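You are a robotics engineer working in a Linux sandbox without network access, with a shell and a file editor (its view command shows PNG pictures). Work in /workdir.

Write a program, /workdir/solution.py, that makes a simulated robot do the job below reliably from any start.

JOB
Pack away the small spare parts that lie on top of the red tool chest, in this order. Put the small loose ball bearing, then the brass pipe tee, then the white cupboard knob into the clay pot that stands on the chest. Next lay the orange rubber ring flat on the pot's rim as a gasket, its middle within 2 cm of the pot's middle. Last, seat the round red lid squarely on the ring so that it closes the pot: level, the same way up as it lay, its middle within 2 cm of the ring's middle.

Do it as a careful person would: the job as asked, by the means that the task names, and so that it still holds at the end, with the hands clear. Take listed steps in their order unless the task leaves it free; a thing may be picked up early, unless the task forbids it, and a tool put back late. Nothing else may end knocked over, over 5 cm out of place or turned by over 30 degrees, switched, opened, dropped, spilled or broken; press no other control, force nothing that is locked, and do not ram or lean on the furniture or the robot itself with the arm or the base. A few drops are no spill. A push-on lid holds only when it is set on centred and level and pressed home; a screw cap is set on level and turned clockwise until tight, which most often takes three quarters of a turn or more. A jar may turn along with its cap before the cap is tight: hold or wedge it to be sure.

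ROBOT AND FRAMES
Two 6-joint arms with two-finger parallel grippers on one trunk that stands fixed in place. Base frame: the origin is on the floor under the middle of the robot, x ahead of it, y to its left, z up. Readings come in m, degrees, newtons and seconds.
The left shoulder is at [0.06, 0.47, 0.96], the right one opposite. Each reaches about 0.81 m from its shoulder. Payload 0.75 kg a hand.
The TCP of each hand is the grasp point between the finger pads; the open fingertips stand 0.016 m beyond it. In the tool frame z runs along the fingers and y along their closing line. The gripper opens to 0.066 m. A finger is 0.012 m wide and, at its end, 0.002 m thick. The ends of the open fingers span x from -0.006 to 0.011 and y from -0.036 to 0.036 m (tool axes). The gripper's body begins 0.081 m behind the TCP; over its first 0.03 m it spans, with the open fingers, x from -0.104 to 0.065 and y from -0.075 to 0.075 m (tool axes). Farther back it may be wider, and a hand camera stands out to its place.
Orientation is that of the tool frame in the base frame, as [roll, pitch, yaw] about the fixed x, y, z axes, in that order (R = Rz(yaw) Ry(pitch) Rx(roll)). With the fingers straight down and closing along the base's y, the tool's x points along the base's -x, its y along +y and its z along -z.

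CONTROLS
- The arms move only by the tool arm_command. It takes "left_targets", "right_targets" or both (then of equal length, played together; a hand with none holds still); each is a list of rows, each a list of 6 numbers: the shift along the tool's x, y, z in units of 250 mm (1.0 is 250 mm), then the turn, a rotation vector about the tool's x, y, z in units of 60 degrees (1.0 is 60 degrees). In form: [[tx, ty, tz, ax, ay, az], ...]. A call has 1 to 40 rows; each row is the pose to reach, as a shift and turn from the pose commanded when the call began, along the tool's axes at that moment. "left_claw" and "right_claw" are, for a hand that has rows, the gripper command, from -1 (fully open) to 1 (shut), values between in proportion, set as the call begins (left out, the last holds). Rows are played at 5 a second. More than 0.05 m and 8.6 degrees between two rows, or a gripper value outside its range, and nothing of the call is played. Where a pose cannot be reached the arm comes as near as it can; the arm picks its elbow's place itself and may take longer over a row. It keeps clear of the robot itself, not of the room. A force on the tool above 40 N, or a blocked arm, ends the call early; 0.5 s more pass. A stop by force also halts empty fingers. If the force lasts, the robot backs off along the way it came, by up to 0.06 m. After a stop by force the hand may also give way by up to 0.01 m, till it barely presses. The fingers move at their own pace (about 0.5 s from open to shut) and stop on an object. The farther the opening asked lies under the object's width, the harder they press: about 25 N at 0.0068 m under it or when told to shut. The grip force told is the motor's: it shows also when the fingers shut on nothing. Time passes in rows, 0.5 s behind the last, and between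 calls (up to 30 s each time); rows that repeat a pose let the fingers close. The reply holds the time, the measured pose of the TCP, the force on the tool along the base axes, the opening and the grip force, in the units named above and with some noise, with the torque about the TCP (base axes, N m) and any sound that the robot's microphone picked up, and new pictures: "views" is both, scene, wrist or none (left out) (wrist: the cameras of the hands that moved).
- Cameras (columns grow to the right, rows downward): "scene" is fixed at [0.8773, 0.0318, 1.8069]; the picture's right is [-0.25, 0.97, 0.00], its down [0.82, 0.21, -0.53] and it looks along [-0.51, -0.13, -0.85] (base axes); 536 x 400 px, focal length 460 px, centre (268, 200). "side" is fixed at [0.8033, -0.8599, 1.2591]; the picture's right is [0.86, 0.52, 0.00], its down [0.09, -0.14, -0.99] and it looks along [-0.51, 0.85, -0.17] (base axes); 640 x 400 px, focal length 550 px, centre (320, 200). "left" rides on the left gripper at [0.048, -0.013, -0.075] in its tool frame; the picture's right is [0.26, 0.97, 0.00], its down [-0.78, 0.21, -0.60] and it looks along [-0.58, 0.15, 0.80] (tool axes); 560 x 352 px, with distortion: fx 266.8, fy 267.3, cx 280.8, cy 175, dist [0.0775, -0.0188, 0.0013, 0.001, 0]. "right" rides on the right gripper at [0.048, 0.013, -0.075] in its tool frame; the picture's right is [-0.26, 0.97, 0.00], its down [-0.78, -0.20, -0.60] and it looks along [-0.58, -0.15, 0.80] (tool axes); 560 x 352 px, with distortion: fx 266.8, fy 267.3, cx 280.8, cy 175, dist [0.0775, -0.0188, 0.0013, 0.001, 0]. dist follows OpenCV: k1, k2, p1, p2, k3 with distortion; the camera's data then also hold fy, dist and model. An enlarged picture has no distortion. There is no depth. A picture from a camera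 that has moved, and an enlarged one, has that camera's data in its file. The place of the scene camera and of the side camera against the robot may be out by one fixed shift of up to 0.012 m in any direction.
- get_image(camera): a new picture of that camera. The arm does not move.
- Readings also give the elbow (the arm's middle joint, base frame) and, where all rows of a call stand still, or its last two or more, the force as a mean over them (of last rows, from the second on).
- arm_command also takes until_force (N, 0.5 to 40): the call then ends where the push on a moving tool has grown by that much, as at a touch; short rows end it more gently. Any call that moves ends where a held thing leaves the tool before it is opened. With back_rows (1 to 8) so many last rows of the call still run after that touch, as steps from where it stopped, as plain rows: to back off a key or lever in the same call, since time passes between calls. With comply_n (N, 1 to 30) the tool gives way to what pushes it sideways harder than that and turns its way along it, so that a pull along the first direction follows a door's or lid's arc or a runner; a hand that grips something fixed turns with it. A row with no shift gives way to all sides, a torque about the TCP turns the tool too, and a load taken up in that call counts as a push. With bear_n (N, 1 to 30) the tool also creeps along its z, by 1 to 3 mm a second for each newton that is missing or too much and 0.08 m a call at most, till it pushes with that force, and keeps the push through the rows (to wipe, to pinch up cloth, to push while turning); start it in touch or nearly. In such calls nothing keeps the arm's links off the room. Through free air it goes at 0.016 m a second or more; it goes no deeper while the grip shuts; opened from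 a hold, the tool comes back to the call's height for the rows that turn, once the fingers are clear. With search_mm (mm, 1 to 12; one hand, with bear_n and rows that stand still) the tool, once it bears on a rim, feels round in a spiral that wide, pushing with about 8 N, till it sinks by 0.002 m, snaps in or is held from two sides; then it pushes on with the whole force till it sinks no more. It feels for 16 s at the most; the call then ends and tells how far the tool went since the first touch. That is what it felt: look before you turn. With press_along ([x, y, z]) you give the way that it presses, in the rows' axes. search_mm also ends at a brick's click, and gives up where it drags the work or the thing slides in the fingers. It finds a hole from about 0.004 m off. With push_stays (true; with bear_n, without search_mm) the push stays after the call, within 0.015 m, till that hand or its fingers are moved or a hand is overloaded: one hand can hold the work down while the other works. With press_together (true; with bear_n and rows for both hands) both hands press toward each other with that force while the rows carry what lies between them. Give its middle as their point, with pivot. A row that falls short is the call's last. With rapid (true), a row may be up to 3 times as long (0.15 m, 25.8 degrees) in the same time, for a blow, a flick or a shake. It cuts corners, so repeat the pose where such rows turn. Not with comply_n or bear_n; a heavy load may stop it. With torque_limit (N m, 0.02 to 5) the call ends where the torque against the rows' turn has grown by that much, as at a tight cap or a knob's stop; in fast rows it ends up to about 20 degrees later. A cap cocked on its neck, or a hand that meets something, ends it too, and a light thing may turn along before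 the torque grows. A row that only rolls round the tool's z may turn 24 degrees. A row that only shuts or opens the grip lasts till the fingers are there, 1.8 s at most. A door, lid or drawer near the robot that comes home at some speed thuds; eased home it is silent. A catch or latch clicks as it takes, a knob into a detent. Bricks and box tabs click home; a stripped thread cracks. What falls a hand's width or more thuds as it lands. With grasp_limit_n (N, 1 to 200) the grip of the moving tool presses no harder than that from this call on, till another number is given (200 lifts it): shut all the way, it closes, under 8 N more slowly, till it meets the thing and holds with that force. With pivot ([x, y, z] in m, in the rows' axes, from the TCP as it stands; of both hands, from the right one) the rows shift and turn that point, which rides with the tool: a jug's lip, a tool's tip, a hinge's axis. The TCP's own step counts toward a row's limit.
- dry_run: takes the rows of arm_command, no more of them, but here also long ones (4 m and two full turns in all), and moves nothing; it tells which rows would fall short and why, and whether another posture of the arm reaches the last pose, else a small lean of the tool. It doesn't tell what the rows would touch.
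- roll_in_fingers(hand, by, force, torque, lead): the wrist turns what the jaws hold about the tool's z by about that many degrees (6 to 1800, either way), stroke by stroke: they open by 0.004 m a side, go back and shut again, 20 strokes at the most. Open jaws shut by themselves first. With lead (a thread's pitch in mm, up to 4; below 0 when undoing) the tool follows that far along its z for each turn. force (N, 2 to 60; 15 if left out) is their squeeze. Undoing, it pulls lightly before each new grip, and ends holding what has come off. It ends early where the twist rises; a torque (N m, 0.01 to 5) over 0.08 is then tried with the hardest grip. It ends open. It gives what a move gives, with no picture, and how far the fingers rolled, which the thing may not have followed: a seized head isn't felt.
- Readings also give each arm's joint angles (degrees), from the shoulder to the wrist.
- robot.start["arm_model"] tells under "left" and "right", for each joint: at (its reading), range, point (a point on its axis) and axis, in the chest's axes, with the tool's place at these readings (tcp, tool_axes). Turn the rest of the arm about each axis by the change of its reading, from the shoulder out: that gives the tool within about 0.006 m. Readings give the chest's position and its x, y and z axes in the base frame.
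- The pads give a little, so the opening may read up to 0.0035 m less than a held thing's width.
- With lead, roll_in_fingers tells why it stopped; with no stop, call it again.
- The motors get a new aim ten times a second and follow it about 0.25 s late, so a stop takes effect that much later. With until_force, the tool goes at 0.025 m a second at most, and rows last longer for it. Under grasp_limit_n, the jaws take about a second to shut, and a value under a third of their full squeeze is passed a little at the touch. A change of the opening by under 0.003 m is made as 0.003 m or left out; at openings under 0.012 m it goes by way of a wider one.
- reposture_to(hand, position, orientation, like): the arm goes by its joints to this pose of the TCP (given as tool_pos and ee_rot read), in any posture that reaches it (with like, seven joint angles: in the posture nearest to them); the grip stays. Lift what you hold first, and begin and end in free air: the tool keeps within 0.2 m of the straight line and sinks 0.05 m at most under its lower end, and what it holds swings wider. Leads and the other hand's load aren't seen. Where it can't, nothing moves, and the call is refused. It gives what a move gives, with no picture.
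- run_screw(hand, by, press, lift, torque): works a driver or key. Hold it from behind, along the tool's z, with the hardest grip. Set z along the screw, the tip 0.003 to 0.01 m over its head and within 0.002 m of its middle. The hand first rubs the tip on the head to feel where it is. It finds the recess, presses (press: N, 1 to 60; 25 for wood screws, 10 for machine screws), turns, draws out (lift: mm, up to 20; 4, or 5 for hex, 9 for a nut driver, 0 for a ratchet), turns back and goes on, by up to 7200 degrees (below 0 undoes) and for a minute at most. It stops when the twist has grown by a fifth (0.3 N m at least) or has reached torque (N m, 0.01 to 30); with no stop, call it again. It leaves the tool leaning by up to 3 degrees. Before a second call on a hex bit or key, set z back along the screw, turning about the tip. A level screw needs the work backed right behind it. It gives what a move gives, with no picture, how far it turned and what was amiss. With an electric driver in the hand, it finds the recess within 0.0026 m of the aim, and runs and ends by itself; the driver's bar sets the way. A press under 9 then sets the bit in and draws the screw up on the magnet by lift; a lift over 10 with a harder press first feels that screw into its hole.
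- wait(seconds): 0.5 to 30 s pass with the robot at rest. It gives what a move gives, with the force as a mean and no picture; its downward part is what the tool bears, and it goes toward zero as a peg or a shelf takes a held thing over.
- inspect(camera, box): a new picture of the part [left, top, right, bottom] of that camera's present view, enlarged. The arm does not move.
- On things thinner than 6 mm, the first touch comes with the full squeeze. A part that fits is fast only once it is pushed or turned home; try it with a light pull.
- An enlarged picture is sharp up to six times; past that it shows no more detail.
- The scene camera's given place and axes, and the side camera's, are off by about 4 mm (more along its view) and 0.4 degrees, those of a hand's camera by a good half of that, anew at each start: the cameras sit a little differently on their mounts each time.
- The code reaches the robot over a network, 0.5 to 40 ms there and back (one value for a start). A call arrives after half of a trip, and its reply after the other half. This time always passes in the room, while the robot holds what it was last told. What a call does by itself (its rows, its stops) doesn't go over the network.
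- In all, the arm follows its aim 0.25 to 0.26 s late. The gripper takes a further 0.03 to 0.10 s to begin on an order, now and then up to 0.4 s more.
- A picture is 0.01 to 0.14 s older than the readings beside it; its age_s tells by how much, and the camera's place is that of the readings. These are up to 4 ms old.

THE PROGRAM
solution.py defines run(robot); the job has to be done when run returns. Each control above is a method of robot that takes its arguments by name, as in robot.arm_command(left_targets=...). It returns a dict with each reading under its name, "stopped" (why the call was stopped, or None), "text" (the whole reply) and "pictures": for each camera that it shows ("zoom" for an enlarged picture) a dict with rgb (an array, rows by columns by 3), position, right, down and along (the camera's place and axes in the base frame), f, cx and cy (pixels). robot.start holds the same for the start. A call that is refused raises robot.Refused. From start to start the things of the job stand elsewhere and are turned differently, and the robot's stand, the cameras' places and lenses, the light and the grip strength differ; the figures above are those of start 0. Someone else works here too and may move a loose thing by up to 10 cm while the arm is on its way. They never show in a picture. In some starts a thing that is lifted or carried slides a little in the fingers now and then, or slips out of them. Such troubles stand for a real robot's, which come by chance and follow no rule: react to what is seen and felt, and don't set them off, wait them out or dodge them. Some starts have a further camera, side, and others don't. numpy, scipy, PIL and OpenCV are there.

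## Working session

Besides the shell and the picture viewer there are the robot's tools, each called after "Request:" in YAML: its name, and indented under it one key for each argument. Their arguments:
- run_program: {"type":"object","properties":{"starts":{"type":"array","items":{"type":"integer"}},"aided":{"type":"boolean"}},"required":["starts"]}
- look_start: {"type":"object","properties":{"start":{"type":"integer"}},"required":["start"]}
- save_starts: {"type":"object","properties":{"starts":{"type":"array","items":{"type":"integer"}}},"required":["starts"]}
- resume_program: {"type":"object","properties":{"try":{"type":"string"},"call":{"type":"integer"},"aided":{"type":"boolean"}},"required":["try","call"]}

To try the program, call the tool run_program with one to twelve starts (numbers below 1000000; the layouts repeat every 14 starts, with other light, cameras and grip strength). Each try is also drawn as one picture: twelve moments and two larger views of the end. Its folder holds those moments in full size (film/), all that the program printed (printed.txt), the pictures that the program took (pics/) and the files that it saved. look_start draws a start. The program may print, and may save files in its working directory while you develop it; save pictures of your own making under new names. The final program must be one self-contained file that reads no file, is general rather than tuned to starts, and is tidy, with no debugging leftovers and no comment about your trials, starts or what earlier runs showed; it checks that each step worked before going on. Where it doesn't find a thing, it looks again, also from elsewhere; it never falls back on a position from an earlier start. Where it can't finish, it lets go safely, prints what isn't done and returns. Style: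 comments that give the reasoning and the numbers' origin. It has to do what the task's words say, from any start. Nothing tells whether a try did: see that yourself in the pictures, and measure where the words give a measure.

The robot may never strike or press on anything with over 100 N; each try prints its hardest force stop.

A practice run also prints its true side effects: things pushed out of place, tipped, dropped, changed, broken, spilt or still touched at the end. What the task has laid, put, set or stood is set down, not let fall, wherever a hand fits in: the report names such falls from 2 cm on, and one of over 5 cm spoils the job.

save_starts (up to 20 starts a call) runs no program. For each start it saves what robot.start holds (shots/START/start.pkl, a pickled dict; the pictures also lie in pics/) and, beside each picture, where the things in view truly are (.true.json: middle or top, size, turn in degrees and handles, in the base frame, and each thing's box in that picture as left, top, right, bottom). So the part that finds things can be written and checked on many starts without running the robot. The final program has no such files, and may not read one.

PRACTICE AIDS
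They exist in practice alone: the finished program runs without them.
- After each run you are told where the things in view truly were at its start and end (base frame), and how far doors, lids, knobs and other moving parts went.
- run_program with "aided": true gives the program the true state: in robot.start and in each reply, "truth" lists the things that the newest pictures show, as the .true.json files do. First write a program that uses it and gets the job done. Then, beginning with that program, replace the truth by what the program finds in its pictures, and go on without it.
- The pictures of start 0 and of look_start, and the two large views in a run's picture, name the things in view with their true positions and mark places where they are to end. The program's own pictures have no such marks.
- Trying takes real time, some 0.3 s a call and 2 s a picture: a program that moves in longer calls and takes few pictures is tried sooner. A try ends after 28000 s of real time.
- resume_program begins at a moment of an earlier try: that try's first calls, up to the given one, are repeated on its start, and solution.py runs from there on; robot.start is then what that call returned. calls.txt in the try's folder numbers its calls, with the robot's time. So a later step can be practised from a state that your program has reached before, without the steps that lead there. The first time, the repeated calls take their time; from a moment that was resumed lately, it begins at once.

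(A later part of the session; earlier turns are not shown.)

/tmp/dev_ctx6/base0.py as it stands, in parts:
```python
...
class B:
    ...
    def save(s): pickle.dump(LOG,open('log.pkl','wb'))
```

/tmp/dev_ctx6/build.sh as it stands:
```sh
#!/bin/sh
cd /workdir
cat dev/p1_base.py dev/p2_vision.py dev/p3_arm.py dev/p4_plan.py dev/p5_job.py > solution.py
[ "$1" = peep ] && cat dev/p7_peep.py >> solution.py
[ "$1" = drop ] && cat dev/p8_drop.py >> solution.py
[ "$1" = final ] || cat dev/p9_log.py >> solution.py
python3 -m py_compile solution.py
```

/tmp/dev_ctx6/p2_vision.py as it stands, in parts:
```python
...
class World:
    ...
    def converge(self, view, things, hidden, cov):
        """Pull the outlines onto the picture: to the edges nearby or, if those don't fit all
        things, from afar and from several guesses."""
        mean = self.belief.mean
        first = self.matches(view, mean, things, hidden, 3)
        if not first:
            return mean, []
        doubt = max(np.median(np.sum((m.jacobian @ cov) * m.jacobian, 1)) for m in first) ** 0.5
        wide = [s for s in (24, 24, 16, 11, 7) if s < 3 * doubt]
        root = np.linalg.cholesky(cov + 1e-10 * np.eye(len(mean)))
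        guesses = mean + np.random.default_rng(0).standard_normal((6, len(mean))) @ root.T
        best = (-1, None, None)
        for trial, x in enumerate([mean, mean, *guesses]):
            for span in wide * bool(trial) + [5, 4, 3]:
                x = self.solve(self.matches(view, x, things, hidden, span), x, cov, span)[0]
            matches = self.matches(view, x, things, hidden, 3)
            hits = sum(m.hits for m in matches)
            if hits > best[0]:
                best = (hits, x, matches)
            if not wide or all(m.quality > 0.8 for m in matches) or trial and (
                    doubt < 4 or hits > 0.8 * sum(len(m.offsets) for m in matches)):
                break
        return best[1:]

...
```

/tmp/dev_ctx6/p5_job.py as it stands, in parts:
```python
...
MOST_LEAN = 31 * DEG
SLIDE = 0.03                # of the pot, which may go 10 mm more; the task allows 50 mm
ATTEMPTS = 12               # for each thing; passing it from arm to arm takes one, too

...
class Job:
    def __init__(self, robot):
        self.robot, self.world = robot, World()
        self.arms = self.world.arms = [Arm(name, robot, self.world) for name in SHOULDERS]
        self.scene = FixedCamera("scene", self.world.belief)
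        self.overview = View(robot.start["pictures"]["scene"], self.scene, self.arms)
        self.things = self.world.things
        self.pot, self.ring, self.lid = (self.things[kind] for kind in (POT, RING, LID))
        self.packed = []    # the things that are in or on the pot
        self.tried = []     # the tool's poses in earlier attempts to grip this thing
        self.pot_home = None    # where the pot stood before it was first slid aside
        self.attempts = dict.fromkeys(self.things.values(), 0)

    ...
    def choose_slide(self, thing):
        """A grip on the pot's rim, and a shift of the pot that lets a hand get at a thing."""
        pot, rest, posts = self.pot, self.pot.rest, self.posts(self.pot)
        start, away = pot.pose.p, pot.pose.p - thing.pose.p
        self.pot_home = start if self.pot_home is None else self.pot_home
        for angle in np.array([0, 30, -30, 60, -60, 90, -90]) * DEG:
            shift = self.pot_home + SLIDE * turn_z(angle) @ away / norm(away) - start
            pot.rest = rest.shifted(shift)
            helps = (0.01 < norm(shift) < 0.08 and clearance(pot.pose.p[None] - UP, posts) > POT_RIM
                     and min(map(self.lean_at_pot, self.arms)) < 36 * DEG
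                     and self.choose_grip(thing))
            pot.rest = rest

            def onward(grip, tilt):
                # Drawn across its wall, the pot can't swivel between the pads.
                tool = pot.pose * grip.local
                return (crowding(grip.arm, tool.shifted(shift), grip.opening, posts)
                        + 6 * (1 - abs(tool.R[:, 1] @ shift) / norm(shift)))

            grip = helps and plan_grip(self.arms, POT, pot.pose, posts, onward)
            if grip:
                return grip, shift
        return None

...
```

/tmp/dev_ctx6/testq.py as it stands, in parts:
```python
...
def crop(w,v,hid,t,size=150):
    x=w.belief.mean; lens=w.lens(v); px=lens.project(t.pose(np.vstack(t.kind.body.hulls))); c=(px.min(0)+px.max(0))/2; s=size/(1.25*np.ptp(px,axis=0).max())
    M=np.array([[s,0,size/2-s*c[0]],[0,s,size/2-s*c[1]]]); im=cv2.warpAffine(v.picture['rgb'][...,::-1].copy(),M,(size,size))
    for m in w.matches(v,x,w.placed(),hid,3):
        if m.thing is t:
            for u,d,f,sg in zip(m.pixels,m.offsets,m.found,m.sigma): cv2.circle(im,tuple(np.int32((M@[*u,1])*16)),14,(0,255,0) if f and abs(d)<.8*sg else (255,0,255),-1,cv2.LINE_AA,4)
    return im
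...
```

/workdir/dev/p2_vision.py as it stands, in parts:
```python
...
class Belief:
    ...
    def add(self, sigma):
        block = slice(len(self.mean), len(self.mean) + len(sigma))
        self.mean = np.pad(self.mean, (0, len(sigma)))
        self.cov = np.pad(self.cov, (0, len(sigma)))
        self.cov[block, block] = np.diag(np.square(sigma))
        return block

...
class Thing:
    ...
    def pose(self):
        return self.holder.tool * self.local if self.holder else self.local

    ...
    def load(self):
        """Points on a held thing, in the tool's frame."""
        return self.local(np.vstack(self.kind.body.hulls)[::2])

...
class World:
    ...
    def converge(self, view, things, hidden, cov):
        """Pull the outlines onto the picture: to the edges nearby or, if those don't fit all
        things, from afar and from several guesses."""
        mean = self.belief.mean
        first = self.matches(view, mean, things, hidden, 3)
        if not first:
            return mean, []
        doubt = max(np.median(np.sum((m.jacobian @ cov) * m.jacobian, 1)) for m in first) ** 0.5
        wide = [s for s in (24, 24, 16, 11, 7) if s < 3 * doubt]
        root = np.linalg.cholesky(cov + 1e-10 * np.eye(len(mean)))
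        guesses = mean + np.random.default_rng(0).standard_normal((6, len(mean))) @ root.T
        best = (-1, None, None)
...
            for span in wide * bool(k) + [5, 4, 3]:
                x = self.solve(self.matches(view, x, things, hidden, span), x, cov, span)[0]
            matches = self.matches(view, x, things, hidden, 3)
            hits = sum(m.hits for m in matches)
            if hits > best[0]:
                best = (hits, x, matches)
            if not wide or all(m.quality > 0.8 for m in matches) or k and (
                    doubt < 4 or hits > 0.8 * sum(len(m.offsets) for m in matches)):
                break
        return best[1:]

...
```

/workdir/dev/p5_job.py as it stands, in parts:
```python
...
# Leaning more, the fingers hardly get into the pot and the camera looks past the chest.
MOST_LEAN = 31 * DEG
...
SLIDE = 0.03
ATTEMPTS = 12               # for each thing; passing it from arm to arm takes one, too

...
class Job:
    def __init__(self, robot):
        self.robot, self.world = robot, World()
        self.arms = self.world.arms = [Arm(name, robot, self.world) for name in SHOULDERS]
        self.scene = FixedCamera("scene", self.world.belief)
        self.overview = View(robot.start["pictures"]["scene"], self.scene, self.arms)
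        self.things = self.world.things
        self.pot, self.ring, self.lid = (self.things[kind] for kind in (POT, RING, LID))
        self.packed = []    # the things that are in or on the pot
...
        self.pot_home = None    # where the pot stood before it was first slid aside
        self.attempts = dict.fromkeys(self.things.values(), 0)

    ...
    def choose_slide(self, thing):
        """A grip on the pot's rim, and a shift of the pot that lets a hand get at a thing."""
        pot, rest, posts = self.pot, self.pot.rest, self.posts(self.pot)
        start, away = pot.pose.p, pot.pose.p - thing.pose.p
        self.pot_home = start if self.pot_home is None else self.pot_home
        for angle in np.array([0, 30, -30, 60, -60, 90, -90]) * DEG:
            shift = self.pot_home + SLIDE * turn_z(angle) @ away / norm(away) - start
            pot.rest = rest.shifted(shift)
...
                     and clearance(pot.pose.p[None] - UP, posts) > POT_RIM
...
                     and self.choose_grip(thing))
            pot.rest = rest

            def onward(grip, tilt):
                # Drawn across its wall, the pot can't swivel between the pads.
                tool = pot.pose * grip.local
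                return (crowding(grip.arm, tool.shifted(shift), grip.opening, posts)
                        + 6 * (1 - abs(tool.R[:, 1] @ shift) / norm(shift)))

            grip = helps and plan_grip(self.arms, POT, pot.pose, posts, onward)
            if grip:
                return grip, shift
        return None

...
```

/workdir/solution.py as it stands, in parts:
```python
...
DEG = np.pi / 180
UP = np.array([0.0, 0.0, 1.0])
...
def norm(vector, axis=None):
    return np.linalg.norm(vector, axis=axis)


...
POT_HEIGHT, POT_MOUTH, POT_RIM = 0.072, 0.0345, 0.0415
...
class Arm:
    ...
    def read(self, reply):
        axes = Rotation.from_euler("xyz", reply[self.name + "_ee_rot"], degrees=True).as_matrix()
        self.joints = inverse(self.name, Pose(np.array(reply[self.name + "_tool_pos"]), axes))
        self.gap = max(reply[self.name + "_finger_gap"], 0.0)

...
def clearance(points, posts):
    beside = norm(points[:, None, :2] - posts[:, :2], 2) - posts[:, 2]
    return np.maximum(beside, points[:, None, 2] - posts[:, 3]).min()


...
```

```bash
cd /workdir; python3 - <<'E'
import sys; sys.path.insert(0,'dev'); from sub import sub
sub('p2_vision.py','for trial, x in enumerate([mean, mean, *guesses]):','for k, x in enumerate([mean, mean, *guesses]):','wide * bool(trial)','wide * bool(k)','or trial and (','or k and (')
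sub('p5_job.py',
"self.tried = []     # the tool's poses in earlier attempts to grip this thing","self.tried = []     # the tool's poses in the grips that have failed",
'SLIDE = 0.03                # of the pot, which may go 10 mm more; the task allows 50 mm\n','',
'''MOST_LEAN = 31 * DEG
''','''MOST_LEAN = 31 * DEG
# The pot may end 50 mm from its place; gripping it and letting go can add 10 mm to a slide.
SLIDE = 0.03
''',
'''            helps = (0.01 < norm(shift) < 0.08 and clearance(pot.pose.p[None] - UP, posts) > POT_RIM
                     and min(map(self.lean_at_pot, self.arms)) < 36 * DEG
''','''            # The new place has to differ, be free and stay within easy reach.
            helps = (SLIDE / 3 < norm(shift) < 3 * SLIDE
                     and clearance(pot.pose.p[None] - UP, posts) > POT_RIM
                     and min(map(self.lean_at_pot, self.arms)) < MOST_LEAN + 5 * DEG
''')
E
dev/build.sh final; grep -c "" solution.py; awk 'length>100' solution.py | wc -l
echo "--- words to check"; grep -n -i -E "truth|trial|debug|todo|pickle|open\(|imwrite|start [0-9]|earlier run|\btries\b|\bruns?\b" solution.py
echo "--- unused names"; python3 - <<'E'
import ast,re,collections
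src=open('solution.py').read(); t=ast.parse(src)
names=collections.Counter(re.findall(r'[A-Za-z_]\w*',src))
defs=set()
for n in ast.walk(t):
    if isinstance(n,(ast.FunctionDef,ast.ClassDef)): defs.add(n.name)
    if isinstance(n,ast.Name) and isinstance(n.ctx,ast.Store): defs.add(n.id)
    if isinstance(n,ast.Attribute) and isinstance(n.ctx,ast.Store): defs.add(n.attr)
    if isinstance(n,ast.arg): defs.add(n.arg)
print([d for d in defs if names[d]<2])
E
sed -n '/^ORDER/,/^def parking/p;/def choose_slide/,/steps/p' solution.py
```

```text
1993
0
--- words to check
1949:        """Run a step; if it fails, say why and get the hands clear."""
1982:def run(robot):
--- unused names
['__call__', '__mul__', 'run']
ORDER = (BEARING, TEE, KNOB, RING, LID)
SLOW, BRISK = 0.04, 0.12    # m/s: near things, and in free air
# Leaning more, the fingers hardly get into the pot and the camera looks past the chest.
MOST_LEAN = 31 * DEG
# The pot may end 50 mm from its place; gripping it and letting go can add 10 mm to a slide.
SLIDE = 0.03
ATTEMPTS = 12               # for each thing; passing it from arm to arm takes one, too


def parking(arm):
    def choose_slide(self, thing):
        """A grip on the pot's rim, and a shift of the pot that lets a hand get at a thing."""
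        pot, rest, posts = self.pot, self.pot.rest, self.posts(self.pot)
        start, away = pot.pose.p, pot.pose.p - thing.pose.p
        self.pot_home = start if self.pot_home is None else self.pot_home
        for angle in np.array([0, 30, -30, 60, -60, 90, -90]) * DEG:
            shift = self.pot_home + SLIDE * turn_z(angle) @ away / norm(away) - start
            pot.rest = rest.shifted(shift)
            # The new place has to differ, be free and stay within easy reach.
            helps = (SLIDE / 3 < norm(shift) < 3 * SLIDE
                     and clearance(pot.pose.p[None] - UP, posts) > POT_RIM
                     and min(map(self.lean_at_pot, self.arms)) < MOST_LEAN + 5 * DEG
                     and self.choose_grip(thing))
            pot.rest = rest

            def onward(grip, tilt):
                # Drawn across its wall, the pot can't swivel between the pads.
                tool = pot.pose * grip.local
                return (crowding(grip.arm, tool.shifted(shift), grip.opening, posts)
                        + 6 * (1 - abs(tool.R[:, 1] @ shift) / norm(shift)))

            grip = helps and plan_grip(self.arms, POT, pot.pose, posts, onward)
            if grip:
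                return grip, shift
        return None

    # ------------------------------------------------------------ steps
```

```bash
cd /workdir && wc -l solution.py && md5sum solution.py && python3 -c "import ast;ast.parse(open('solution.py').read());print('ok')" && grep -n -i -E "truth|open\(|pickle|\.json|imwrite|savez" solution.py | head; ls; ls dev
```

```text
1993 solution.py
9c4bdc3f74f8bdaa3f5fc6826d8ab4f8  solution.py
ok
__pycache__
dev
pics
runs
shots
solution.py
start0
base0.py
build.sh
cases.py
fit0.py
geo.py
kin.py
mont.py
p1_base.py
p2_vision.py
p3_arm.py
p4_plan.py
p5_job.py
p7_peep.py
p7_ring.py
p8_drop.py
p9_log.py
replay.py
replay_h.py
slides.py
slips.py
sub.py
testdet.py
testfind.py
testfing.py
testfp.py
testlost.py
testnear.py
testq.py
testtee.py
testtrack.py
truth.py
zoomlog.py
```

Request:
run_program:
  starts: [200,201,202,203,204,205,206,207,208,209,210,211]
  aided: false

```text
start 200: the program ran to its end; ended at 232 s after 121 calls; force stops 2, the hardest at 40 N; side effects: none; picture: runs/020_start200/film.png
truly, at the start (base frame, m): ball bearing middle [0.319, -0.038, 0.903], turned 69.0 degrees; clay pot middle [0.504, 0.082, 0.934], turned 92.0 degrees; pipe tee middle [0.472, -0.01, 0.907], turned 96.0 degrees; cupboard knob middle [0.383, -0.033, 0.91], turned 54.0 degrees; rubber jar ring middle [0.639, 0.214, 0.899], turned 55.0 degrees; spare jar lid middle [0.464, 0.366, 0.903], turned 167.0 degrees; bearing block middle [0.484, -0.12, 0.935], turned -98.0 degrees; tool chest spanners drawer middle [0.453, 0.12, 0.817], slid to 0.0 (shut 0.0, open 0.304); tool chest sockets drawer middle [0.45, 0.12, 0.747], slid to 0.0 (shut 0.0, open 0.304)
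truly, at the end (base frame, m): ball bearing middle [0.504, 0.079, 0.909], turned 96.0 degrees; clay pot middle [0.503, 0.081, 0.934], turned 92.0 degrees; pipe tee middle [0.497, 0.082, 0.923], turned 45.0 degrees; cupboard knob middle [0.506, 0.077, 0.944], turned 72.0 degrees; rubber jar ring middle [0.501, 0.081, 0.971], turned 46.0 degrees; spare jar lid middle [0.501, 0.081, 0.978], turned 139.0 degrees
truly, parts that move: tool chest spanners drawer slides from 0 (shut) to 304 (open) mm: 0 at the start, 0 to 0 on the way, 0 at the end; tool chest sockets drawer slides from 0 (shut) to 304 (open) mm: 0 at the start, 0 to 0 on the way, 0 at the end; tool chest drivers drawer slides from 0 (shut) to 304 (open) mm: 0 at the start, 0 to 0 on the way, 0 at the end; tool chest pliers drawer slides from 0 (shut) to 304 (open) mm: 0 at the start, 0 to 0 on the way, 0 at the end
The three parts are in the pot, and ring and lid close it.

start 201: the program ran to its end; ended at 219 s after 114 calls; force stops 0; side effects: none; picture: runs/020_start201/film.png
truly, at the start (base frame, m): ball bearing middle [0.334, -0.124, 0.903], turned 2.0 degrees; clay pot middle [0.483, 0.048, 0.934], turned 61.0 degrees; pipe tee middle [0.446, -0.069, 0.907], turned -36.0 degrees; cupboard knob middle [0.384, 0.046, 0.91], turned -116.0 degrees; rubber jar ring middle [0.502, 0.192, 0.899], turned -123.0 degrees; spare jar lid middle [0.383, 0.193, 0.903], turned 50.0 degrees; bearing block middle [0.355, -0.22, 0.935], turned -98.0 degrees; tool chest spanners drawer middle [0.453, 0.02, 0.817], slid to 0.0 (shut 0.0, open 0.304)
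truly, at the end (base frame, m): ball bearing middle [0.489, 0.046, 0.909], turned 27.0 degrees; clay pot middle [0.483, 0.048, 0.934], turned 61.0 degrees; pipe tee middle [0.483, 0.057, 0.923], turned -37.0 degrees; cupboard knob middle [0.494, 0.039, 0.944], turned -132.0 degrees; rubber jar ring middle [0.483, 0.049, 0.971], turned -132.0 degrees; spare jar lid middle [0.484, 0.049, 0.978], turned 61.0 degrees
truly, parts that move: tool chest spanners drawer slides from 0 (shut) to 304 (open) mm: 0 at the start, 0 to 0 on the way, 0 at the end; tool chest sockets drawer slides from 0 (shut) to 304 (open) mm: 0 at the start, 0 to 0 on the way, 0 at the end; tool chest drivers drawer slides from 0 (shut) to 304 (open) mm: 0 at the start, 0 to 0 on the way, 0 at the end
The three parts are in the pot, and ring and lid close it.

start 202: the program ran to its end; ended at 278 s after 136 calls; force stops 0; side effects: none; picture: runs/020_start202/film.png
truly, at the start (base frame, m): ball bearing middle [0.323, -0.148, 0.903], turned 8.0 degrees; clay pot middle [0.486, -0.06, 0.934], turned 90.0 degrees; pipe tee middle [0.477, -0.145, 0.907], turned -46.0 degrees; cupboard knob middle [0.416, -0.186, 0.91], turned 115.0 degrees; rubber jar ring middle [0.529, 0.202, 0.899], turned -110.0 degrees; spare jar lid middle [0.413, 0.164, 0.903], turned 53.0 degrees; bearing block middle [0.466, -0.32, 0.935], turned -98.0 degrees; tool chest spanners drawer middle [0.453, -0.08, 0.817], slid to 0.0 (shut 0.0, open 0.304)
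truly, at the end (base frame, m): ball bearing middle [0.489, -0.056, 0.909], turned -1.0 degrees; clay pot middle [0.486, -0.059, 0.934], turned 90.0 degrees; pipe tee middle [0.493, -0.057, 0.923], turned -31.0 degrees; cupboard knob middle [0.491, -0.051, 0.944], turned 118.0 degrees; rubber jar ring middle [0.485, -0.059, 0.971], turned -126.0 degrees; spare jar lid middle [0.487, -0.059, 0.978], turned 44.0 degrees; bearing block middle [0.466, -0.32, 0.935], turned -98.0 degrees
truly, parts that move: tool chest spanners drawer slides from 0 (shut) to 304 (open) mm: 0 at the start, 0 to 0 on the way, 0 at the end; tool chest sockets drawer slides from 0 (shut) to 304 (open) mm: 0 at the start, 0 to 0 on the way, 0 at the end; tool chest drivers drawer slides from 0 (shut) to 304 (open) mm: 0 at the start, 0 to 0 on the way, 0 at the end; tool chest pliers drawer slides from 0 (shut) to 304 (open) mm: 0 at the start, 0 to 0 on the way, 0 at the end; tool chest clamps drawer slides from 0 (shut) to 304 (open) mm: 0 at the start, 0 to 0 on the way, 0 at the end
The three parts are in the pot, and ring and lid close it.

start 203: the program ran to its end; ended at 284 s after 132 calls; force stops 0; side effects: none; picture: runs/020_start203/film.png
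truly, at the start (base frame, m): ball bearing middle [0.474, -0.167, 0.903], turned -81.0 degrees; clay pot middle [0.521, -0.052, 0.934], turned -122.0 degrees; pipe tee middle [0.551, -0.169, 0.907], turned 6.0 degrees; cupboard knob middle [0.436, -0.07, 0.91], turned -106.0 degrees; rubber jar ring middle [0.664, 0.21, 0.899], turned -131.0 degrees; spare jar lid middle [0.415, 0.169, 0.903], turned 97.0 degrees; bearing block middle [0.54, -0.27, 0.935], turned -98.0 degrees; tool chest spanners drawer middle [0.503, -0.03, 0.817], slid to 0.0 (shut 0.0, open 0.304)
truly, at the end (base frame, m): ball bearing middle [0.527, -0.044, 0.909], turned -75.0 degrees; clay pot middle [0.518, -0.05, 0.934], turned -121.0 degrees; pipe tee middle [0.517, -0.059, 0.922], turned 136.0 degrees; cupboard knob middle [0.532, -0.04, 0.94], turned -111.0 degrees; rubber jar ring middle [0.519, -0.049, 0.971], turned -170.0 degrees; spare jar lid middle [0.518, -0.049, 0.978], turned 88.0 degrees
truly, parts that move: tool chest spanners drawer slides from 0 (shut) to 304 (open) mm: 0 at the start, 0 to 0 on the way, 0 at the end; tool chest sockets drawer slides from 0 (shut) to 304 (open) mm: 0 at the start, 0 to 0 on the way, 0 at the end
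The three parts are in the pot, and ring and lid close it.

start 204: the program ran to its end; ended at 229 s after 117 calls; force stops 4, the hardest at 40 N; side effects: none; picture: runs/020_start204/film.png
truly, at the start (base frame, m): ball bearing middle [0.313, -0.078, 0.903], turned -159.0 degrees; clay pot middle [0.494, -0.033, 0.934], turned 2.0 degrees; pipe tee middle [0.368, -0.026, 0.907], turned -160.0 degrees; cupboard knob middle [0.331, 0.074, 0.91], turned -94.0 degrees; rubber jar ring middle [0.511, 0.176, 0.899], turned 64.0 degrees; spare jar lid middle [0.393, 0.219, 0.903], turned 140.0 degrees; bearing block middle [0.39, -0.212, 0.935], turned -98.0 degrees; tool chest spanners drawer middle [0.453, 0.07, 0.817], slid to 0.0 (shut 0.0, open 0.304); tool chest sockets drawer middle [0.45, 0.07, 0.747], slid to 0.0 (shut 0.0, open 0.304)
truly, at the end (base frame, m): ball bearing middle [0.499, -0.028, 0.909], turned -179.0 degrees; clay pot middle [0.494, -0.033, 0.934], turned 2.0 degrees; pipe tee middle [0.5, -0.031, 0.923], turned -139.0 degrees; cupboard knob middle [0.501, -0.026, 0.944], turned -108.0 degrees; rubber jar ring middle [0.495, -0.033, 0.971], turned 49.0 degrees; spare jar lid middle [0.495, -0.033, 0.978], turned 123.0 degrees
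truly, parts that move: tool chest spanners drawer slides from 0 (shut) to 304 (open) mm: 0 at the start, 0 to 0 on the way, 0 at the end; tool chest sockets drawer slides from 0 (shut) to 304 (open) mm: 0 at the start, 0 to 0 on the way, 0 at the end; tool chest drivers drawer slides from 0 (shut) to 304 (open) mm: 0 at the start, 0 to 0 on the way, 0 at the end; tool chest pliers drawer slides from 0 (shut) to 304 (open) mm: 0 at the start, 0 to 0 on the way, 0 at the end; tool chest clamps drawer slides from 0 (shut) to 304 (open) mm: 0 at the start, 0 to 0 on the way, 0 at the end
The three parts are in the pot, and ring and lid close it.

start 205: the program ran to its end; ended at 237 s after 117 calls; force stops 2, the hardest at 40 N; side effects: none; picture: runs/020_start205/film.png
truly, at the start (base frame, m): ball bearing middle [0.332, -0.051, 0.903], turned 111.0 degrees; clay pot middle [0.462, 0.027, 0.934], turned 163.0 degrees; pipe tee middle [0.498, -0.098, 0.907], turned 153.0 degrees; cupboard knob middle [0.317, 0.012, 0.91], turned 158.0 degrees; rubber jar ring middle [0.48, 0.244, 0.899], turned 158.0 degrees; spare jar lid middle [0.316, 0.197, 0.903], turned -83.0 degrees; bearing block middle [0.39, -0.166, 0.935], turned -98.0 degrees; tool chest spanners drawer middle [0.453, 0.02, 0.817], slid to 0.0 (shut 0.0, open 0.304)
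truly, at the end (base frame, m): ball bearing middle [0.465, 0.021, 0.909], turned 121.0 degrees; clay pot middle [0.462, 0.027, 0.934], turned 164.0 degrees; pipe tee middle [0.464, 0.027, 0.923], turned 139.0 degrees; cupboard knob middle [0.469, 0.018, 0.944], turned -177.0 degrees; rubber jar ring middle [0.461, 0.026, 0.971], turned 128.0 degrees; spare jar lid middle [0.46, 0.025, 0.978], turned -109.0 degrees
truly, parts that move: tool chest spanners drawer slides from 0 (shut) to 304 (open) mm: 0 at the start, 0 to 0 on the way, 0 at the end; tool chest sockets drawer slides from 0 (shut) to 304 (open) mm: 0 at the start, 0 to 0 on the way, 0 at the end; tool chest drivers drawer slides from 0 (shut) to 304 (open) mm: 0 at the start, 0 to 0 on the way, 0 at the end; tool chest pliers drawer slides from 0 (shut) to 304 (open) mm: 0 at the start, 0 to 0 on the way, 0 at the end; tool chest clamps drawer slides from 0 (shut) to 304 (open) mm: 0 at the start, 0 to 0 on the way, 0 at the end
The three parts are in the pot, and ring and lid close it.

start 206: the program ran to its end; ended at 255 s after 123 calls; force stops 0; side effects: none; picture: runs/020_start206/film.png
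truly, at the start (base frame, m): ball bearing middle [0.321, -0.086, 0.903], turned 103.0 degrees; clay pot middle [0.503, -0.008, 0.934], turned 4.0 degrees; pipe tee middle [0.485, -0.115, 0.907], turned 51.0 degrees; cupboard knob middle [0.372, -0.014, 0.91], turned 31.0 degrees; rubber jar ring middle [0.663, 0.222, 0.899], turned -147.0 degrees; spare jar lid middle [0.519, 0.258, 0.903], turned 44.0 degrees; bearing block middle [0.472, -0.22, 0.935], turned -98.0 degrees; tool chest spanners drawer middle [0.453, 0.02, 0.817], slid to 0.0 (shut 0.0, open 0.304)
truly, at the end (base frame, m): ball bearing middle [0.511, -0.006, 0.909], turned 95.0 degrees; clay pot middle [0.503, -0.009, 0.934], turned 2.0 degrees; pipe tee middle [0.501, -0.008, 0.923], turned 49.0 degrees; cupboard knob middle [0.511, -0.001, 0.944], turned 29.0 degrees; rubber jar ring middle [0.505, -0.008, 0.971], turned -168.0 degrees; spare jar lid middle [0.504, -0.008, 0.978], turned 21.0 degrees
truly, parts that move: tool chest spanners drawer slides from 0 (shut) to 304 (open) mm: 0 at the start, 0 to 0 on the way, 0 at the end; tool chest sockets drawer slides from 0 (shut) to 304 (open) mm: 0 at the start, 0 to 0 on the way, 0 at the end; tool chest drivers drawer slides from 0 (shut) to 304 (open) mm: 0 at the start, 0 to 0 on the way, 0 at the end; tool chest pliers drawer slides from 0 (shut) to 304 (open) mm: 0 at the start, 0 to 0 on the way, 0 at the end; tool chest clamps drawer slides from 0 (shut) to 304 (open) mm: 0 at the start, 0 to 0 on the way, 0 at the end
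pipe tee: it lies otherwise than the grip was planned for
The three parts are in the pot, and ring and lid close it.

start 207: the program ran to its end; ended at 251 s after 115 calls; force stops 0; side effects: none; picture: runs/020_start207/film.png
truly, at the start (base frame, m): ball bearing middle [0.334, 0.008, 0.903], turned -5.0 degrees; clay pot middle [0.433, 0.047, 0.934], turned -92.0 degrees; pipe tee middle [0.464, -0.069, 0.907], turned 37.0 degrees; cupboard knob middle [0.37, -0.059, 0.91], turned 93.0 degrees; rubber jar ring middle [0.601, 0.089, 0.899], turned 76.0 degrees; spare jar lid middle [0.387, 0.255, 0.903], turned 14.0 degrees; bearing block middle [0.448, -0.22, 0.935], turned -98.0 degrees; tool chest spanners drawer middle [0.453, 0.02, 0.817], slid to 0.0 (shut 0.0, open 0.304)
truly, at the end (base frame, m): ball bearing middle [0.434, 0.044, 0.909], turned 15.0 degrees; clay pot middle [0.434, 0.045, 0.934], turned -91.0 degrees; pipe tee middle [0.433, 0.044, 0.923], turned 54.0 degrees; cupboard knob middle [0.441, 0.037, 0.944], turned 91.0 degrees; rubber jar ring middle [0.435, 0.045, 0.971], turned 69.0 degrees; spare jar lid middle [0.436, 0.045, 0.978], turned 13.0 degrees
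truly, parts that move: tool chest spanners drawer slides from 0 (shut) to 304 (open) mm: 0 at the start, 0 to 0 on the way, 0 at the end; tool chest sockets drawer slides from 0 (shut) to 304 (open) mm: 0 at the start, 0 to 0 on the way, 0 at the end; tool chest drivers drawer slides from 0 (shut) to 304 (open) mm: 0 at the start, 0 to 0 on the way, 0 at the end
The three parts are in the pot, and ring and lid close it.

start 208: the program ran to its end; ended at 181 s after 110 calls; force stops 0; side effects: none; picture: runs/020_start208/film.png
truly, at the start (base frame, m): ball bearing middle [0.311, 0.011, 0.903], turned -130.0 degrees; clay pot middle [0.394, 0.135, 0.934], turned 98.0 degrees; pipe tee middle [0.488, 0.027, 0.907], turned -124.0 degrees; cupboard knob middle [0.381, 0.025, 0.91], turned -160.0 degrees; rubber jar ring middle [0.636, 0.211, 0.899], turned -73.0 degrees; spare jar lid middle [0.5, 0.191, 0.903], turned 10.0 degrees; tool chest spanners drawer middle [0.453, 0.12, 0.817], slid to 0.0 (shut 0.0, open 0.304)
truly, at the end (base frame, m): ball bearing middle [0.398, 0.133, 0.909], turned -115.0 degrees; clay pot middle [0.394, 0.135, 0.934], turned 99.0 degrees; pipe tee middle [0.395, 0.133, 0.923], turned -136.0 degrees; cupboard knob middle [0.402, 0.129, 0.944], turned -153.0 degrees; rubber jar ring middle [0.394, 0.135, 0.971], turned -90.0 degrees; spare jar lid middle [0.395, 0.134, 0.978], turned 2.0 degrees
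truly, parts that move: tool chest spanners drawer slides from 0 (shut) to 304 (open) mm: 0 at the start, 0 to 0 on the way, 0 at the end; tool chest sockets drawer slides from 0 (shut) to 304 (open) mm: 0 at the start, 0 to 0 on the way, 0 at the end; tool chest drivers drawer slides from 0 (shut) to 304 (open) mm: 0 at the start, 0 to 0 on the way, 0 at the end; tool chest pliers drawer slides from 0 (shut) to 304 (open) mm: 0 at the start, 0 to 0 on the way, 0 at the end; tool chest clamps drawer slides from 0 (shut) to 304 (open) mm: 0 at the start, 0 to 0 on the way, 0 at the end
The three parts are in the pot, and ring and lid close it.

start 209: the program ran to its end; ended at 262 s after 137 calls; force stops 0; side effects: none; picture: runs/020_start209/film.png
truly, at the start (base frame, m): ball bearing middle [0.458, -0.024, 0.903], turned 13.0 degrees; clay pot middle [0.427, 0.072, 0.934], turned 9.0 degrees; pipe tee middle [0.452, -0.082, 0.907], turned 169.0 degrees; cupboard knob middle [0.344, 0.098, 0.91], turned -123.0 degrees; rubber jar ring middle [0.484, 0.331, 0.899], turned 34.0 degrees; spare jar lid middle [0.332, 0.274, 0.903], turned -15.0 degrees; tool chest spanners drawer middle [0.453, 0.07, 0.817], slid to 0.0 (shut 0.0, open 0.304); bearing block middle [0.39, -0.139, 0.935], turned -98.0 degrees
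truly, at the end (base frame, m): ball bearing middle [0.434, 0.077, 0.909], turned -26.0 degrees; clay pot middle [0.427, 0.072, 0.934], turned 9.0 degrees; pipe tee middle [0.427, 0.073, 0.923], turned -171.0 degrees; cupboard knob middle [0.43, 0.068, 0.944], turned -138.0 degrees; rubber jar ring middle [0.427, 0.073, 0.971], turned 26.0 degrees; spare jar lid middle [0.427, 0.073, 0.978], turned 18.0 degrees
truly, parts that move: tool chest spanners drawer slides from 0 (shut) to 304 (open) mm: 0 at the start, 0 to 0 on the way, 0 at the end; tool chest sockets drawer slides from 0 (shut) to 304 (open) mm: 0 at the start, 0 to 0 on the way, 0 at the end; tool chest clamps drawer slides from 0 (shut) to 304 (open) mm: 0 at the start, 0 to 0 on the way, 0 at the end; tool chest drivers drawer slides from 0 (shut) to 304 (open) mm: 0 at the start, 0 to 0 on the way, 0 at the end
pipe tee: it has slipped out of the fingers
rubber ring: it has slipped out of the fingers
The three parts are in the pot, and ring and lid close it.

start 210: the program ran to its end; ended at 223 s after 119 calls; force stops 2, the hardest at 40 N; side effects: none; picture: runs/020_start210/film.png
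truly, at the start (base frame, m): ball bearing middle [0.389, -0.045, 0.903], turned 64.0 degrees; clay pot middle [0.487, 0.092, 0.934], turned -60.0 degrees; pipe tee middle [0.454, -0.007, 0.907], turned -172.0 degrees; cupboard knob middle [0.314, 0.015, 0.91], turned 145.0 degrees; rubber jar ring middle [0.588, 0.208, 0.899], turned 11.0 degrees; spare jar lid middle [0.331, 0.094, 0.903], turned 25.0 degrees; bearing block middle [0.417, -0.17, 0.935], turned -98.0 degrees; tool chest spanners drawer middle [0.453, 0.07, 0.817], slid to 0.0 (shut 0.0, open 0.304); tool chest sockets drawer middle [0.45, 0.07, 0.747], slid to 0.0 (shut 0.0, open 0.304)
truly, at the end (base frame, m): ball bearing middle [0.487, 0.088, 0.909], turned 93.0 degrees; clay pot middle [0.487, 0.092, 0.934], turned -59.0 degrees; pipe tee middle [0.486, 0.09, 0.923], turned 145.0 degrees; cupboard knob middle [0.496, 0.086, 0.944], turned 162.0 degrees; rubber jar ring middle [0.487, 0.092, 0.971], turned -22.0 degrees; spare jar lid middle [0.487, 0.092, 0.978], turned 53.0 degrees
truly, parts that move: tool chest spanners drawer slides from 0 (shut) to 304 (open) mm: 0 at the start, 0 to 0 on the way, 0 at the end; tool chest sockets drawer slides from 0 (shut) to 304 (open) mm: 0 at the start, 0 to 0 on the way, 0 at the end; tool chest drivers drawer slides from 0 (shut) to 304 (open) mm: 0 at the start, 0 to 0 on the way, 0 at the end; tool chest pliers drawer slides from 0 (shut) to 304 (open) mm: 0 at the start, 0 to 0 on the way, 0 at the end; tool chest clamps drawer slides from 0 (shut) to 304 (open) mm: 0 at the start, 0 to 0 on the way, 0 at the end
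The three parts are in the pot, and ring and lid close it.

start 211: the program ran to its end; ended at 267 s after 133 calls; force stops 0; side effects: none; picture: runs/020_start211/film.png
truly, at the start (base frame, m): ball bearing middle [0.365, -0.046, 0.903], turned 14.0 degrees; clay pot middle [0.535, 0.045, 0.934], turned -26.0 degrees; pipe tee middle [0.541, -0.047, 0.907], turned -142.0 degrees; cupboard knob middle [0.369, 0.006, 0.91], turned -5.0 degrees; rubber jar ring middle [0.628, 0.202, 0.899], turned -37.0 degrees; spare jar lid middle [0.383, 0.162, 0.903], turned -146.0 degrees; bearing block middle [0.538, -0.22, 0.935], turned -98.0 degrees; tool chest spanners drawer middle [0.503, 0.02, 0.817], slid to 0.0 (shut 0.0, open 0.304)
truly, at the end (base frame, m): ball bearing middle [0.541, 0.039, 0.909], turned 49.0 degrees; clay pot middle [0.534, 0.045, 0.934], turned -26.0 degrees; pipe tee middle [0.53, 0.048, 0.923], turned -134.0 degrees; cupboard knob middle [0.546, 0.032, 0.943], turned 14.0 degrees; rubber jar ring middle [0.534, 0.045, 0.971], turned -57.0 degrees; spare jar lid middle [0.535, 0.045, 0.978], turned -127.0 degrees
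truly, parts that move: tool chest spanners drawer slides from 0 (shut) to 304 (open) mm: 0 at the start, 0 to 0 on the way, 0 at the end; tool chest sockets drawer slides from 0 (shut) to 304 (open) mm: 0 at the start, 0 to 0 on the way, 0 at the end; tool chest drivers drawer slides from 0 (shut) to 304 (open) mm: 0 at the start, 0 to 0 on the way, 0 at the end; tool chest pliers drawer slides from 0 (shut) to 304 (open) mm: 0 at the start, 0 to 0 on the way, 0 at the end; tool chest clamps drawer slides from 0 (shut) to 304 (open) mm: 0 at the start, 0 to 0 on the way, 0 at the end
The three parts are in the pot, and ring and lid close it.
```

View /workdir/runs/020_start209/film.png

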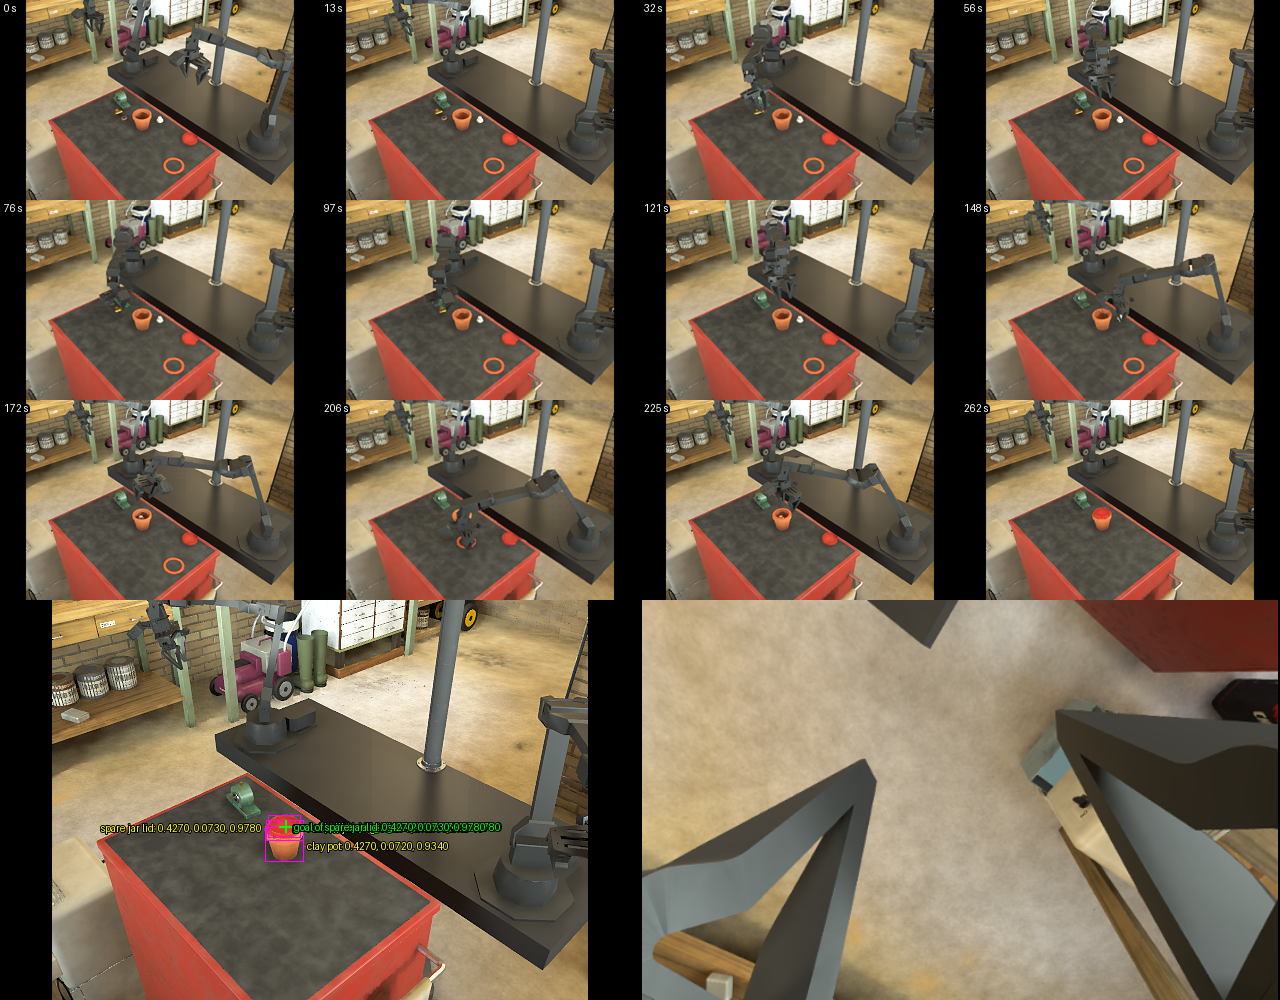

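```bash
cd /workdir && md5sum solution.py && ls runs/020_start200 runs/020_start200/film && for s in 200 204 205 210; do echo == $s; grep -n -i -E "stop" runs/020_start$s/calls.txt | head; done; head -20 runs/020_start200/calls.txt | cut -c1-220
```

```text
9c4bdc3f74f8bdaa3f5fc6826d8ab4f8  solution.py
runs/020_start200:
calls.txt
film
film.png
pics
printed.txt
solution.py

runs/020_start200/film:
00_0s.png
01_12s.png
02_30s.png
03_52s.png
04_68s.png
05_86s.png
06_110s.png
07_126s.png
08_151s.png
09_179s.png
10_203s.png
11_232s.png
== 200
== 204
== 205
== 210
1 5.0 s arm_command
2 11.8 s arm_command
3 11.8 s get_image
4 12.0 s get_image
5 14.8 s inspect
6 16.0 s inspect
7 16.3 s inspect
8 16.4 s inspect
9 16.8 s get_image
10 24.8 s arm_command
11 26.8 s arm_command
12 28.8 s arm_command
13 30.3 s arm_command
14 31.5 s arm_command
15 32.8 s arm_command
16 34.0 s arm_command
17 35.5 s arm_command
18 36.9 s arm_command
19 38.0 s arm_command
20 42.0 s arm_command
```

```bash
cd /workdir && ls runs/020_start209/pics | head -12; ls runs/020_start209/pics | tail -12; tail -8 runs/020_start209/calls.txt; ls runs/020_start20*/pics | grep -c side
```

```text
000_left.json
000_left.png
000_right.json
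000_right.png
000_scene.json
000_scene.png
000_side.json
000_side.png
001_left.json
001_left.png
002_right.json
002_right.png
153_zoom.json
153_zoom.png
155_left.json
155_left.png
156_zoom.json
156_zoom.png
161_left.json
161_left.png
162_scene.json
162_scene.png
163_zoom.json
163_zoom.png
130 248.4 s inspect
131 250.5 s arm_command
132 251.8 s arm_command
133 253.2 s arm_command
134 254.9 s arm_command
135 255.1 s get_image
136 255.3 s inspect
137 261.8 s arm_command
20
```

```bash
cd /workdir && cat > /tmp/ends.py <<'E'
import glob, json, os, numpy as np
from PIL import Image, ImageDraw
lid0={200:(0.464,0.366),201:(0.383,0.193),202:(0.413,0.164),203:(0.415,0.169),204:(0.393,0.219),205:(0.316,0.197),206:(0.519,0.258),207:(0.387,0.255),208:(0.5,0.191),209:(0.332,0.274),210:(0.331,0.094),211:(0.383,0.162)}
pot={200:(.503,.081),201:(.483,.048),202:(.486,-.059),203:(.518,-.05),204:(.494,-.033),205:(.462,.027),206:(.503,-.009),207:(.434,.045),208:(.394,.135),209:(.427,.072),210:(.487,.092),211:(.534,.045)}
ring={200:(.501,.081),201:(.483,.049),202:(.485,-.059),203:(.519,-.049),204:(.495,-.033),205:(.461,.026),206:(.505,-.008),207:(.435,.045),208:(.394,.135),209:(.427,.073),210:(.487,.092),211:(.534,.045)}
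lid={200:(.501,.081),201:(.484,.049),202:(.487,-.059),203:(.518,-.049),204:(.495,-.033),205:(.46,.025),206:(.504,-.008),207:(.436,.045),208:(.395,.134),209:(.427,.073),210:(.487,.092),211:(.535,.045)}
W=300
sheet=Image.new('RGB',(W*4,W*3))
for i,s in enumerate(range(200,212)):
    z=sorted(glob.glob(f'runs/020_start{s}/pics/*_zoom.png'))[-1]
    im=Image.open(z).convert('RGB'); im.thumbnail((W,W))
    ImageDraw.Draw(im).text((4,4),str(s),fill=(255,255,0))
    sheet.paste(im,((i%4)*W,(i//4)*W))
    print(s,'ring-pot %.1f mm'%(1e3*np.hypot(*np.subtract(ring[s],pot[s]))),'lid-ring %.1f mm'%(1e3*np.hypot(*np.subtract(lid[s],ring[s]))))
sheet.save('/tmp/ends.png')
E
python3 /tmp/ends.py; cat runs/020_start206/printed.txt
```

```text
200 ring-pot 2.0 mm lid-ring 0.0 mm
201 ring-pot 1.0 mm lid-ring 1.0 mm
202 ring-pot 1.0 mm lid-ring 2.0 mm
203 ring-pot 1.4 mm lid-ring 1.0 mm
204 ring-pot 1.0 mm lid-ring 0.0 mm
205 ring-pot 1.4 mm lid-ring 1.4 mm
206 ring-pot 2.2 mm lid-ring 1.0 mm
207 ring-pot 1.0 mm lid-ring 1.0 mm
208 ring-pot 0.0 mm lid-ring 1.4 mm
209 ring-pot 1.0 mm lid-ring 0.0 mm
210 ring-pot 0.0 mm lid-ring 0.0 mm
211 ring-pot 0.0 mm lid-ring 1.0 mm
pipe tee: it lies otherwise than the grip was planned for
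The three parts are in the pot, and ring and lid close it.
```

View /tmp/ends.png

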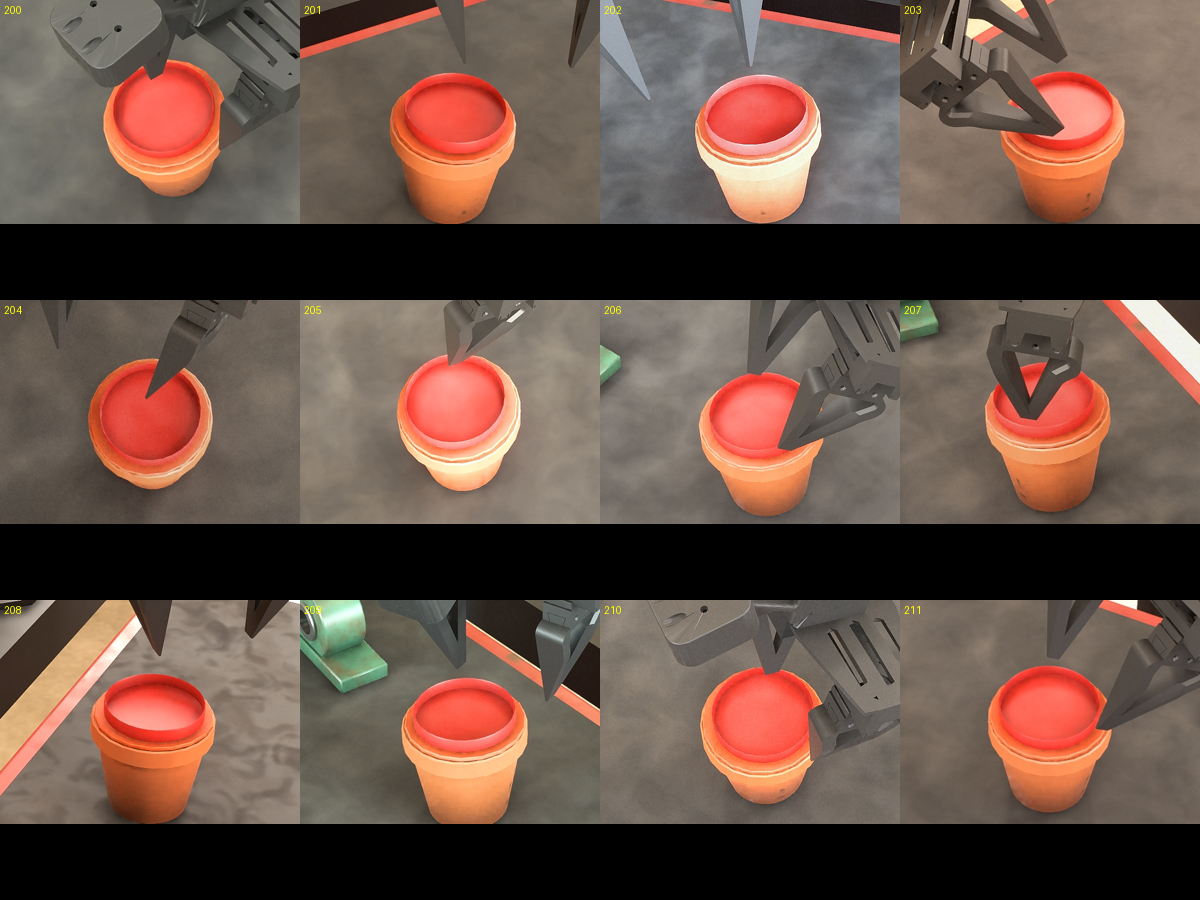

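```bash
cd /workdir && cat > /tmp/lid0.py <<'E'
import glob, json, numpy as np
from PIL import Image, ImageDraw
lid0={200:(0.464,0.366),201:(0.383,0.193),202:(0.413,0.164),203:(0.415,0.169),204:(0.393,0.219),205:(0.316,0.197),206:(0.519,0.258),207:(0.387,0.255),208:(0.5,0.191),209:(0.332,0.274),210:(0.331,0.094),211:(0.383,0.162)}
W=280
sheet=Image.new('RGB',(W*4,W*3))
print(json.load(open(sorted(glob.glob('runs/020_start200/pics/*_zoom.json'))[0])))
for i,s in enumerate(range(200,212)):
    best=None
    P=np.array([*lid0[s],0.903])
    files=sorted(glob.glob(f'runs/020_start{s}/pics/*_zoom.json'))[:6]
    for j in files:
        c=json.load(open(j)); d=P-np.array(c['position'])
        z=d@c['along']
        if z<=0: continue
        u=c['cx']+c['f']*(d@c['right'])/z; v=c['cy']+c['f']*(d@c['down'])/z
        im=Image.open(j[:-5]+'.png'); r=c['f']*0.05/z
        if r*.6<u<im.width-r*.6 and r*.6<v<im.height-r*.6 and (best is None or r>best[0]): best=(r,u,v,im)
    if best is None: print(s,'none'); continue
    r,u,v,im=best
    t=im.convert('RGB').crop((int(u-r),int(v-r),int(u+r),int(v+r))).resize((W,W),Image.LANCZOS)
    ImageDraw.Draw(t).text((4,4),str(s),fill=(255,255,0))
    sheet.paste(t,((i%4)*W,(i//4)*W))
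sheet.save('/tmp/lid0.png')
E
python3 /tmp/lid0.py
```

```text
{'position': [0.8841, 0.2123, 1.7693], 'right': [-0.0856, 0.9963, 0.0], 'down': [0.8347, 0.0717, -0.546], 'along': [-0.544, -0.0467, -0.8378], 'f': 1702.6, 'cx': 460.2, 'cy': -54.9, 'age_s': 0.103}
200 none
202 none
203 none
204 none
206 none
207 none
208 none
209 none
```

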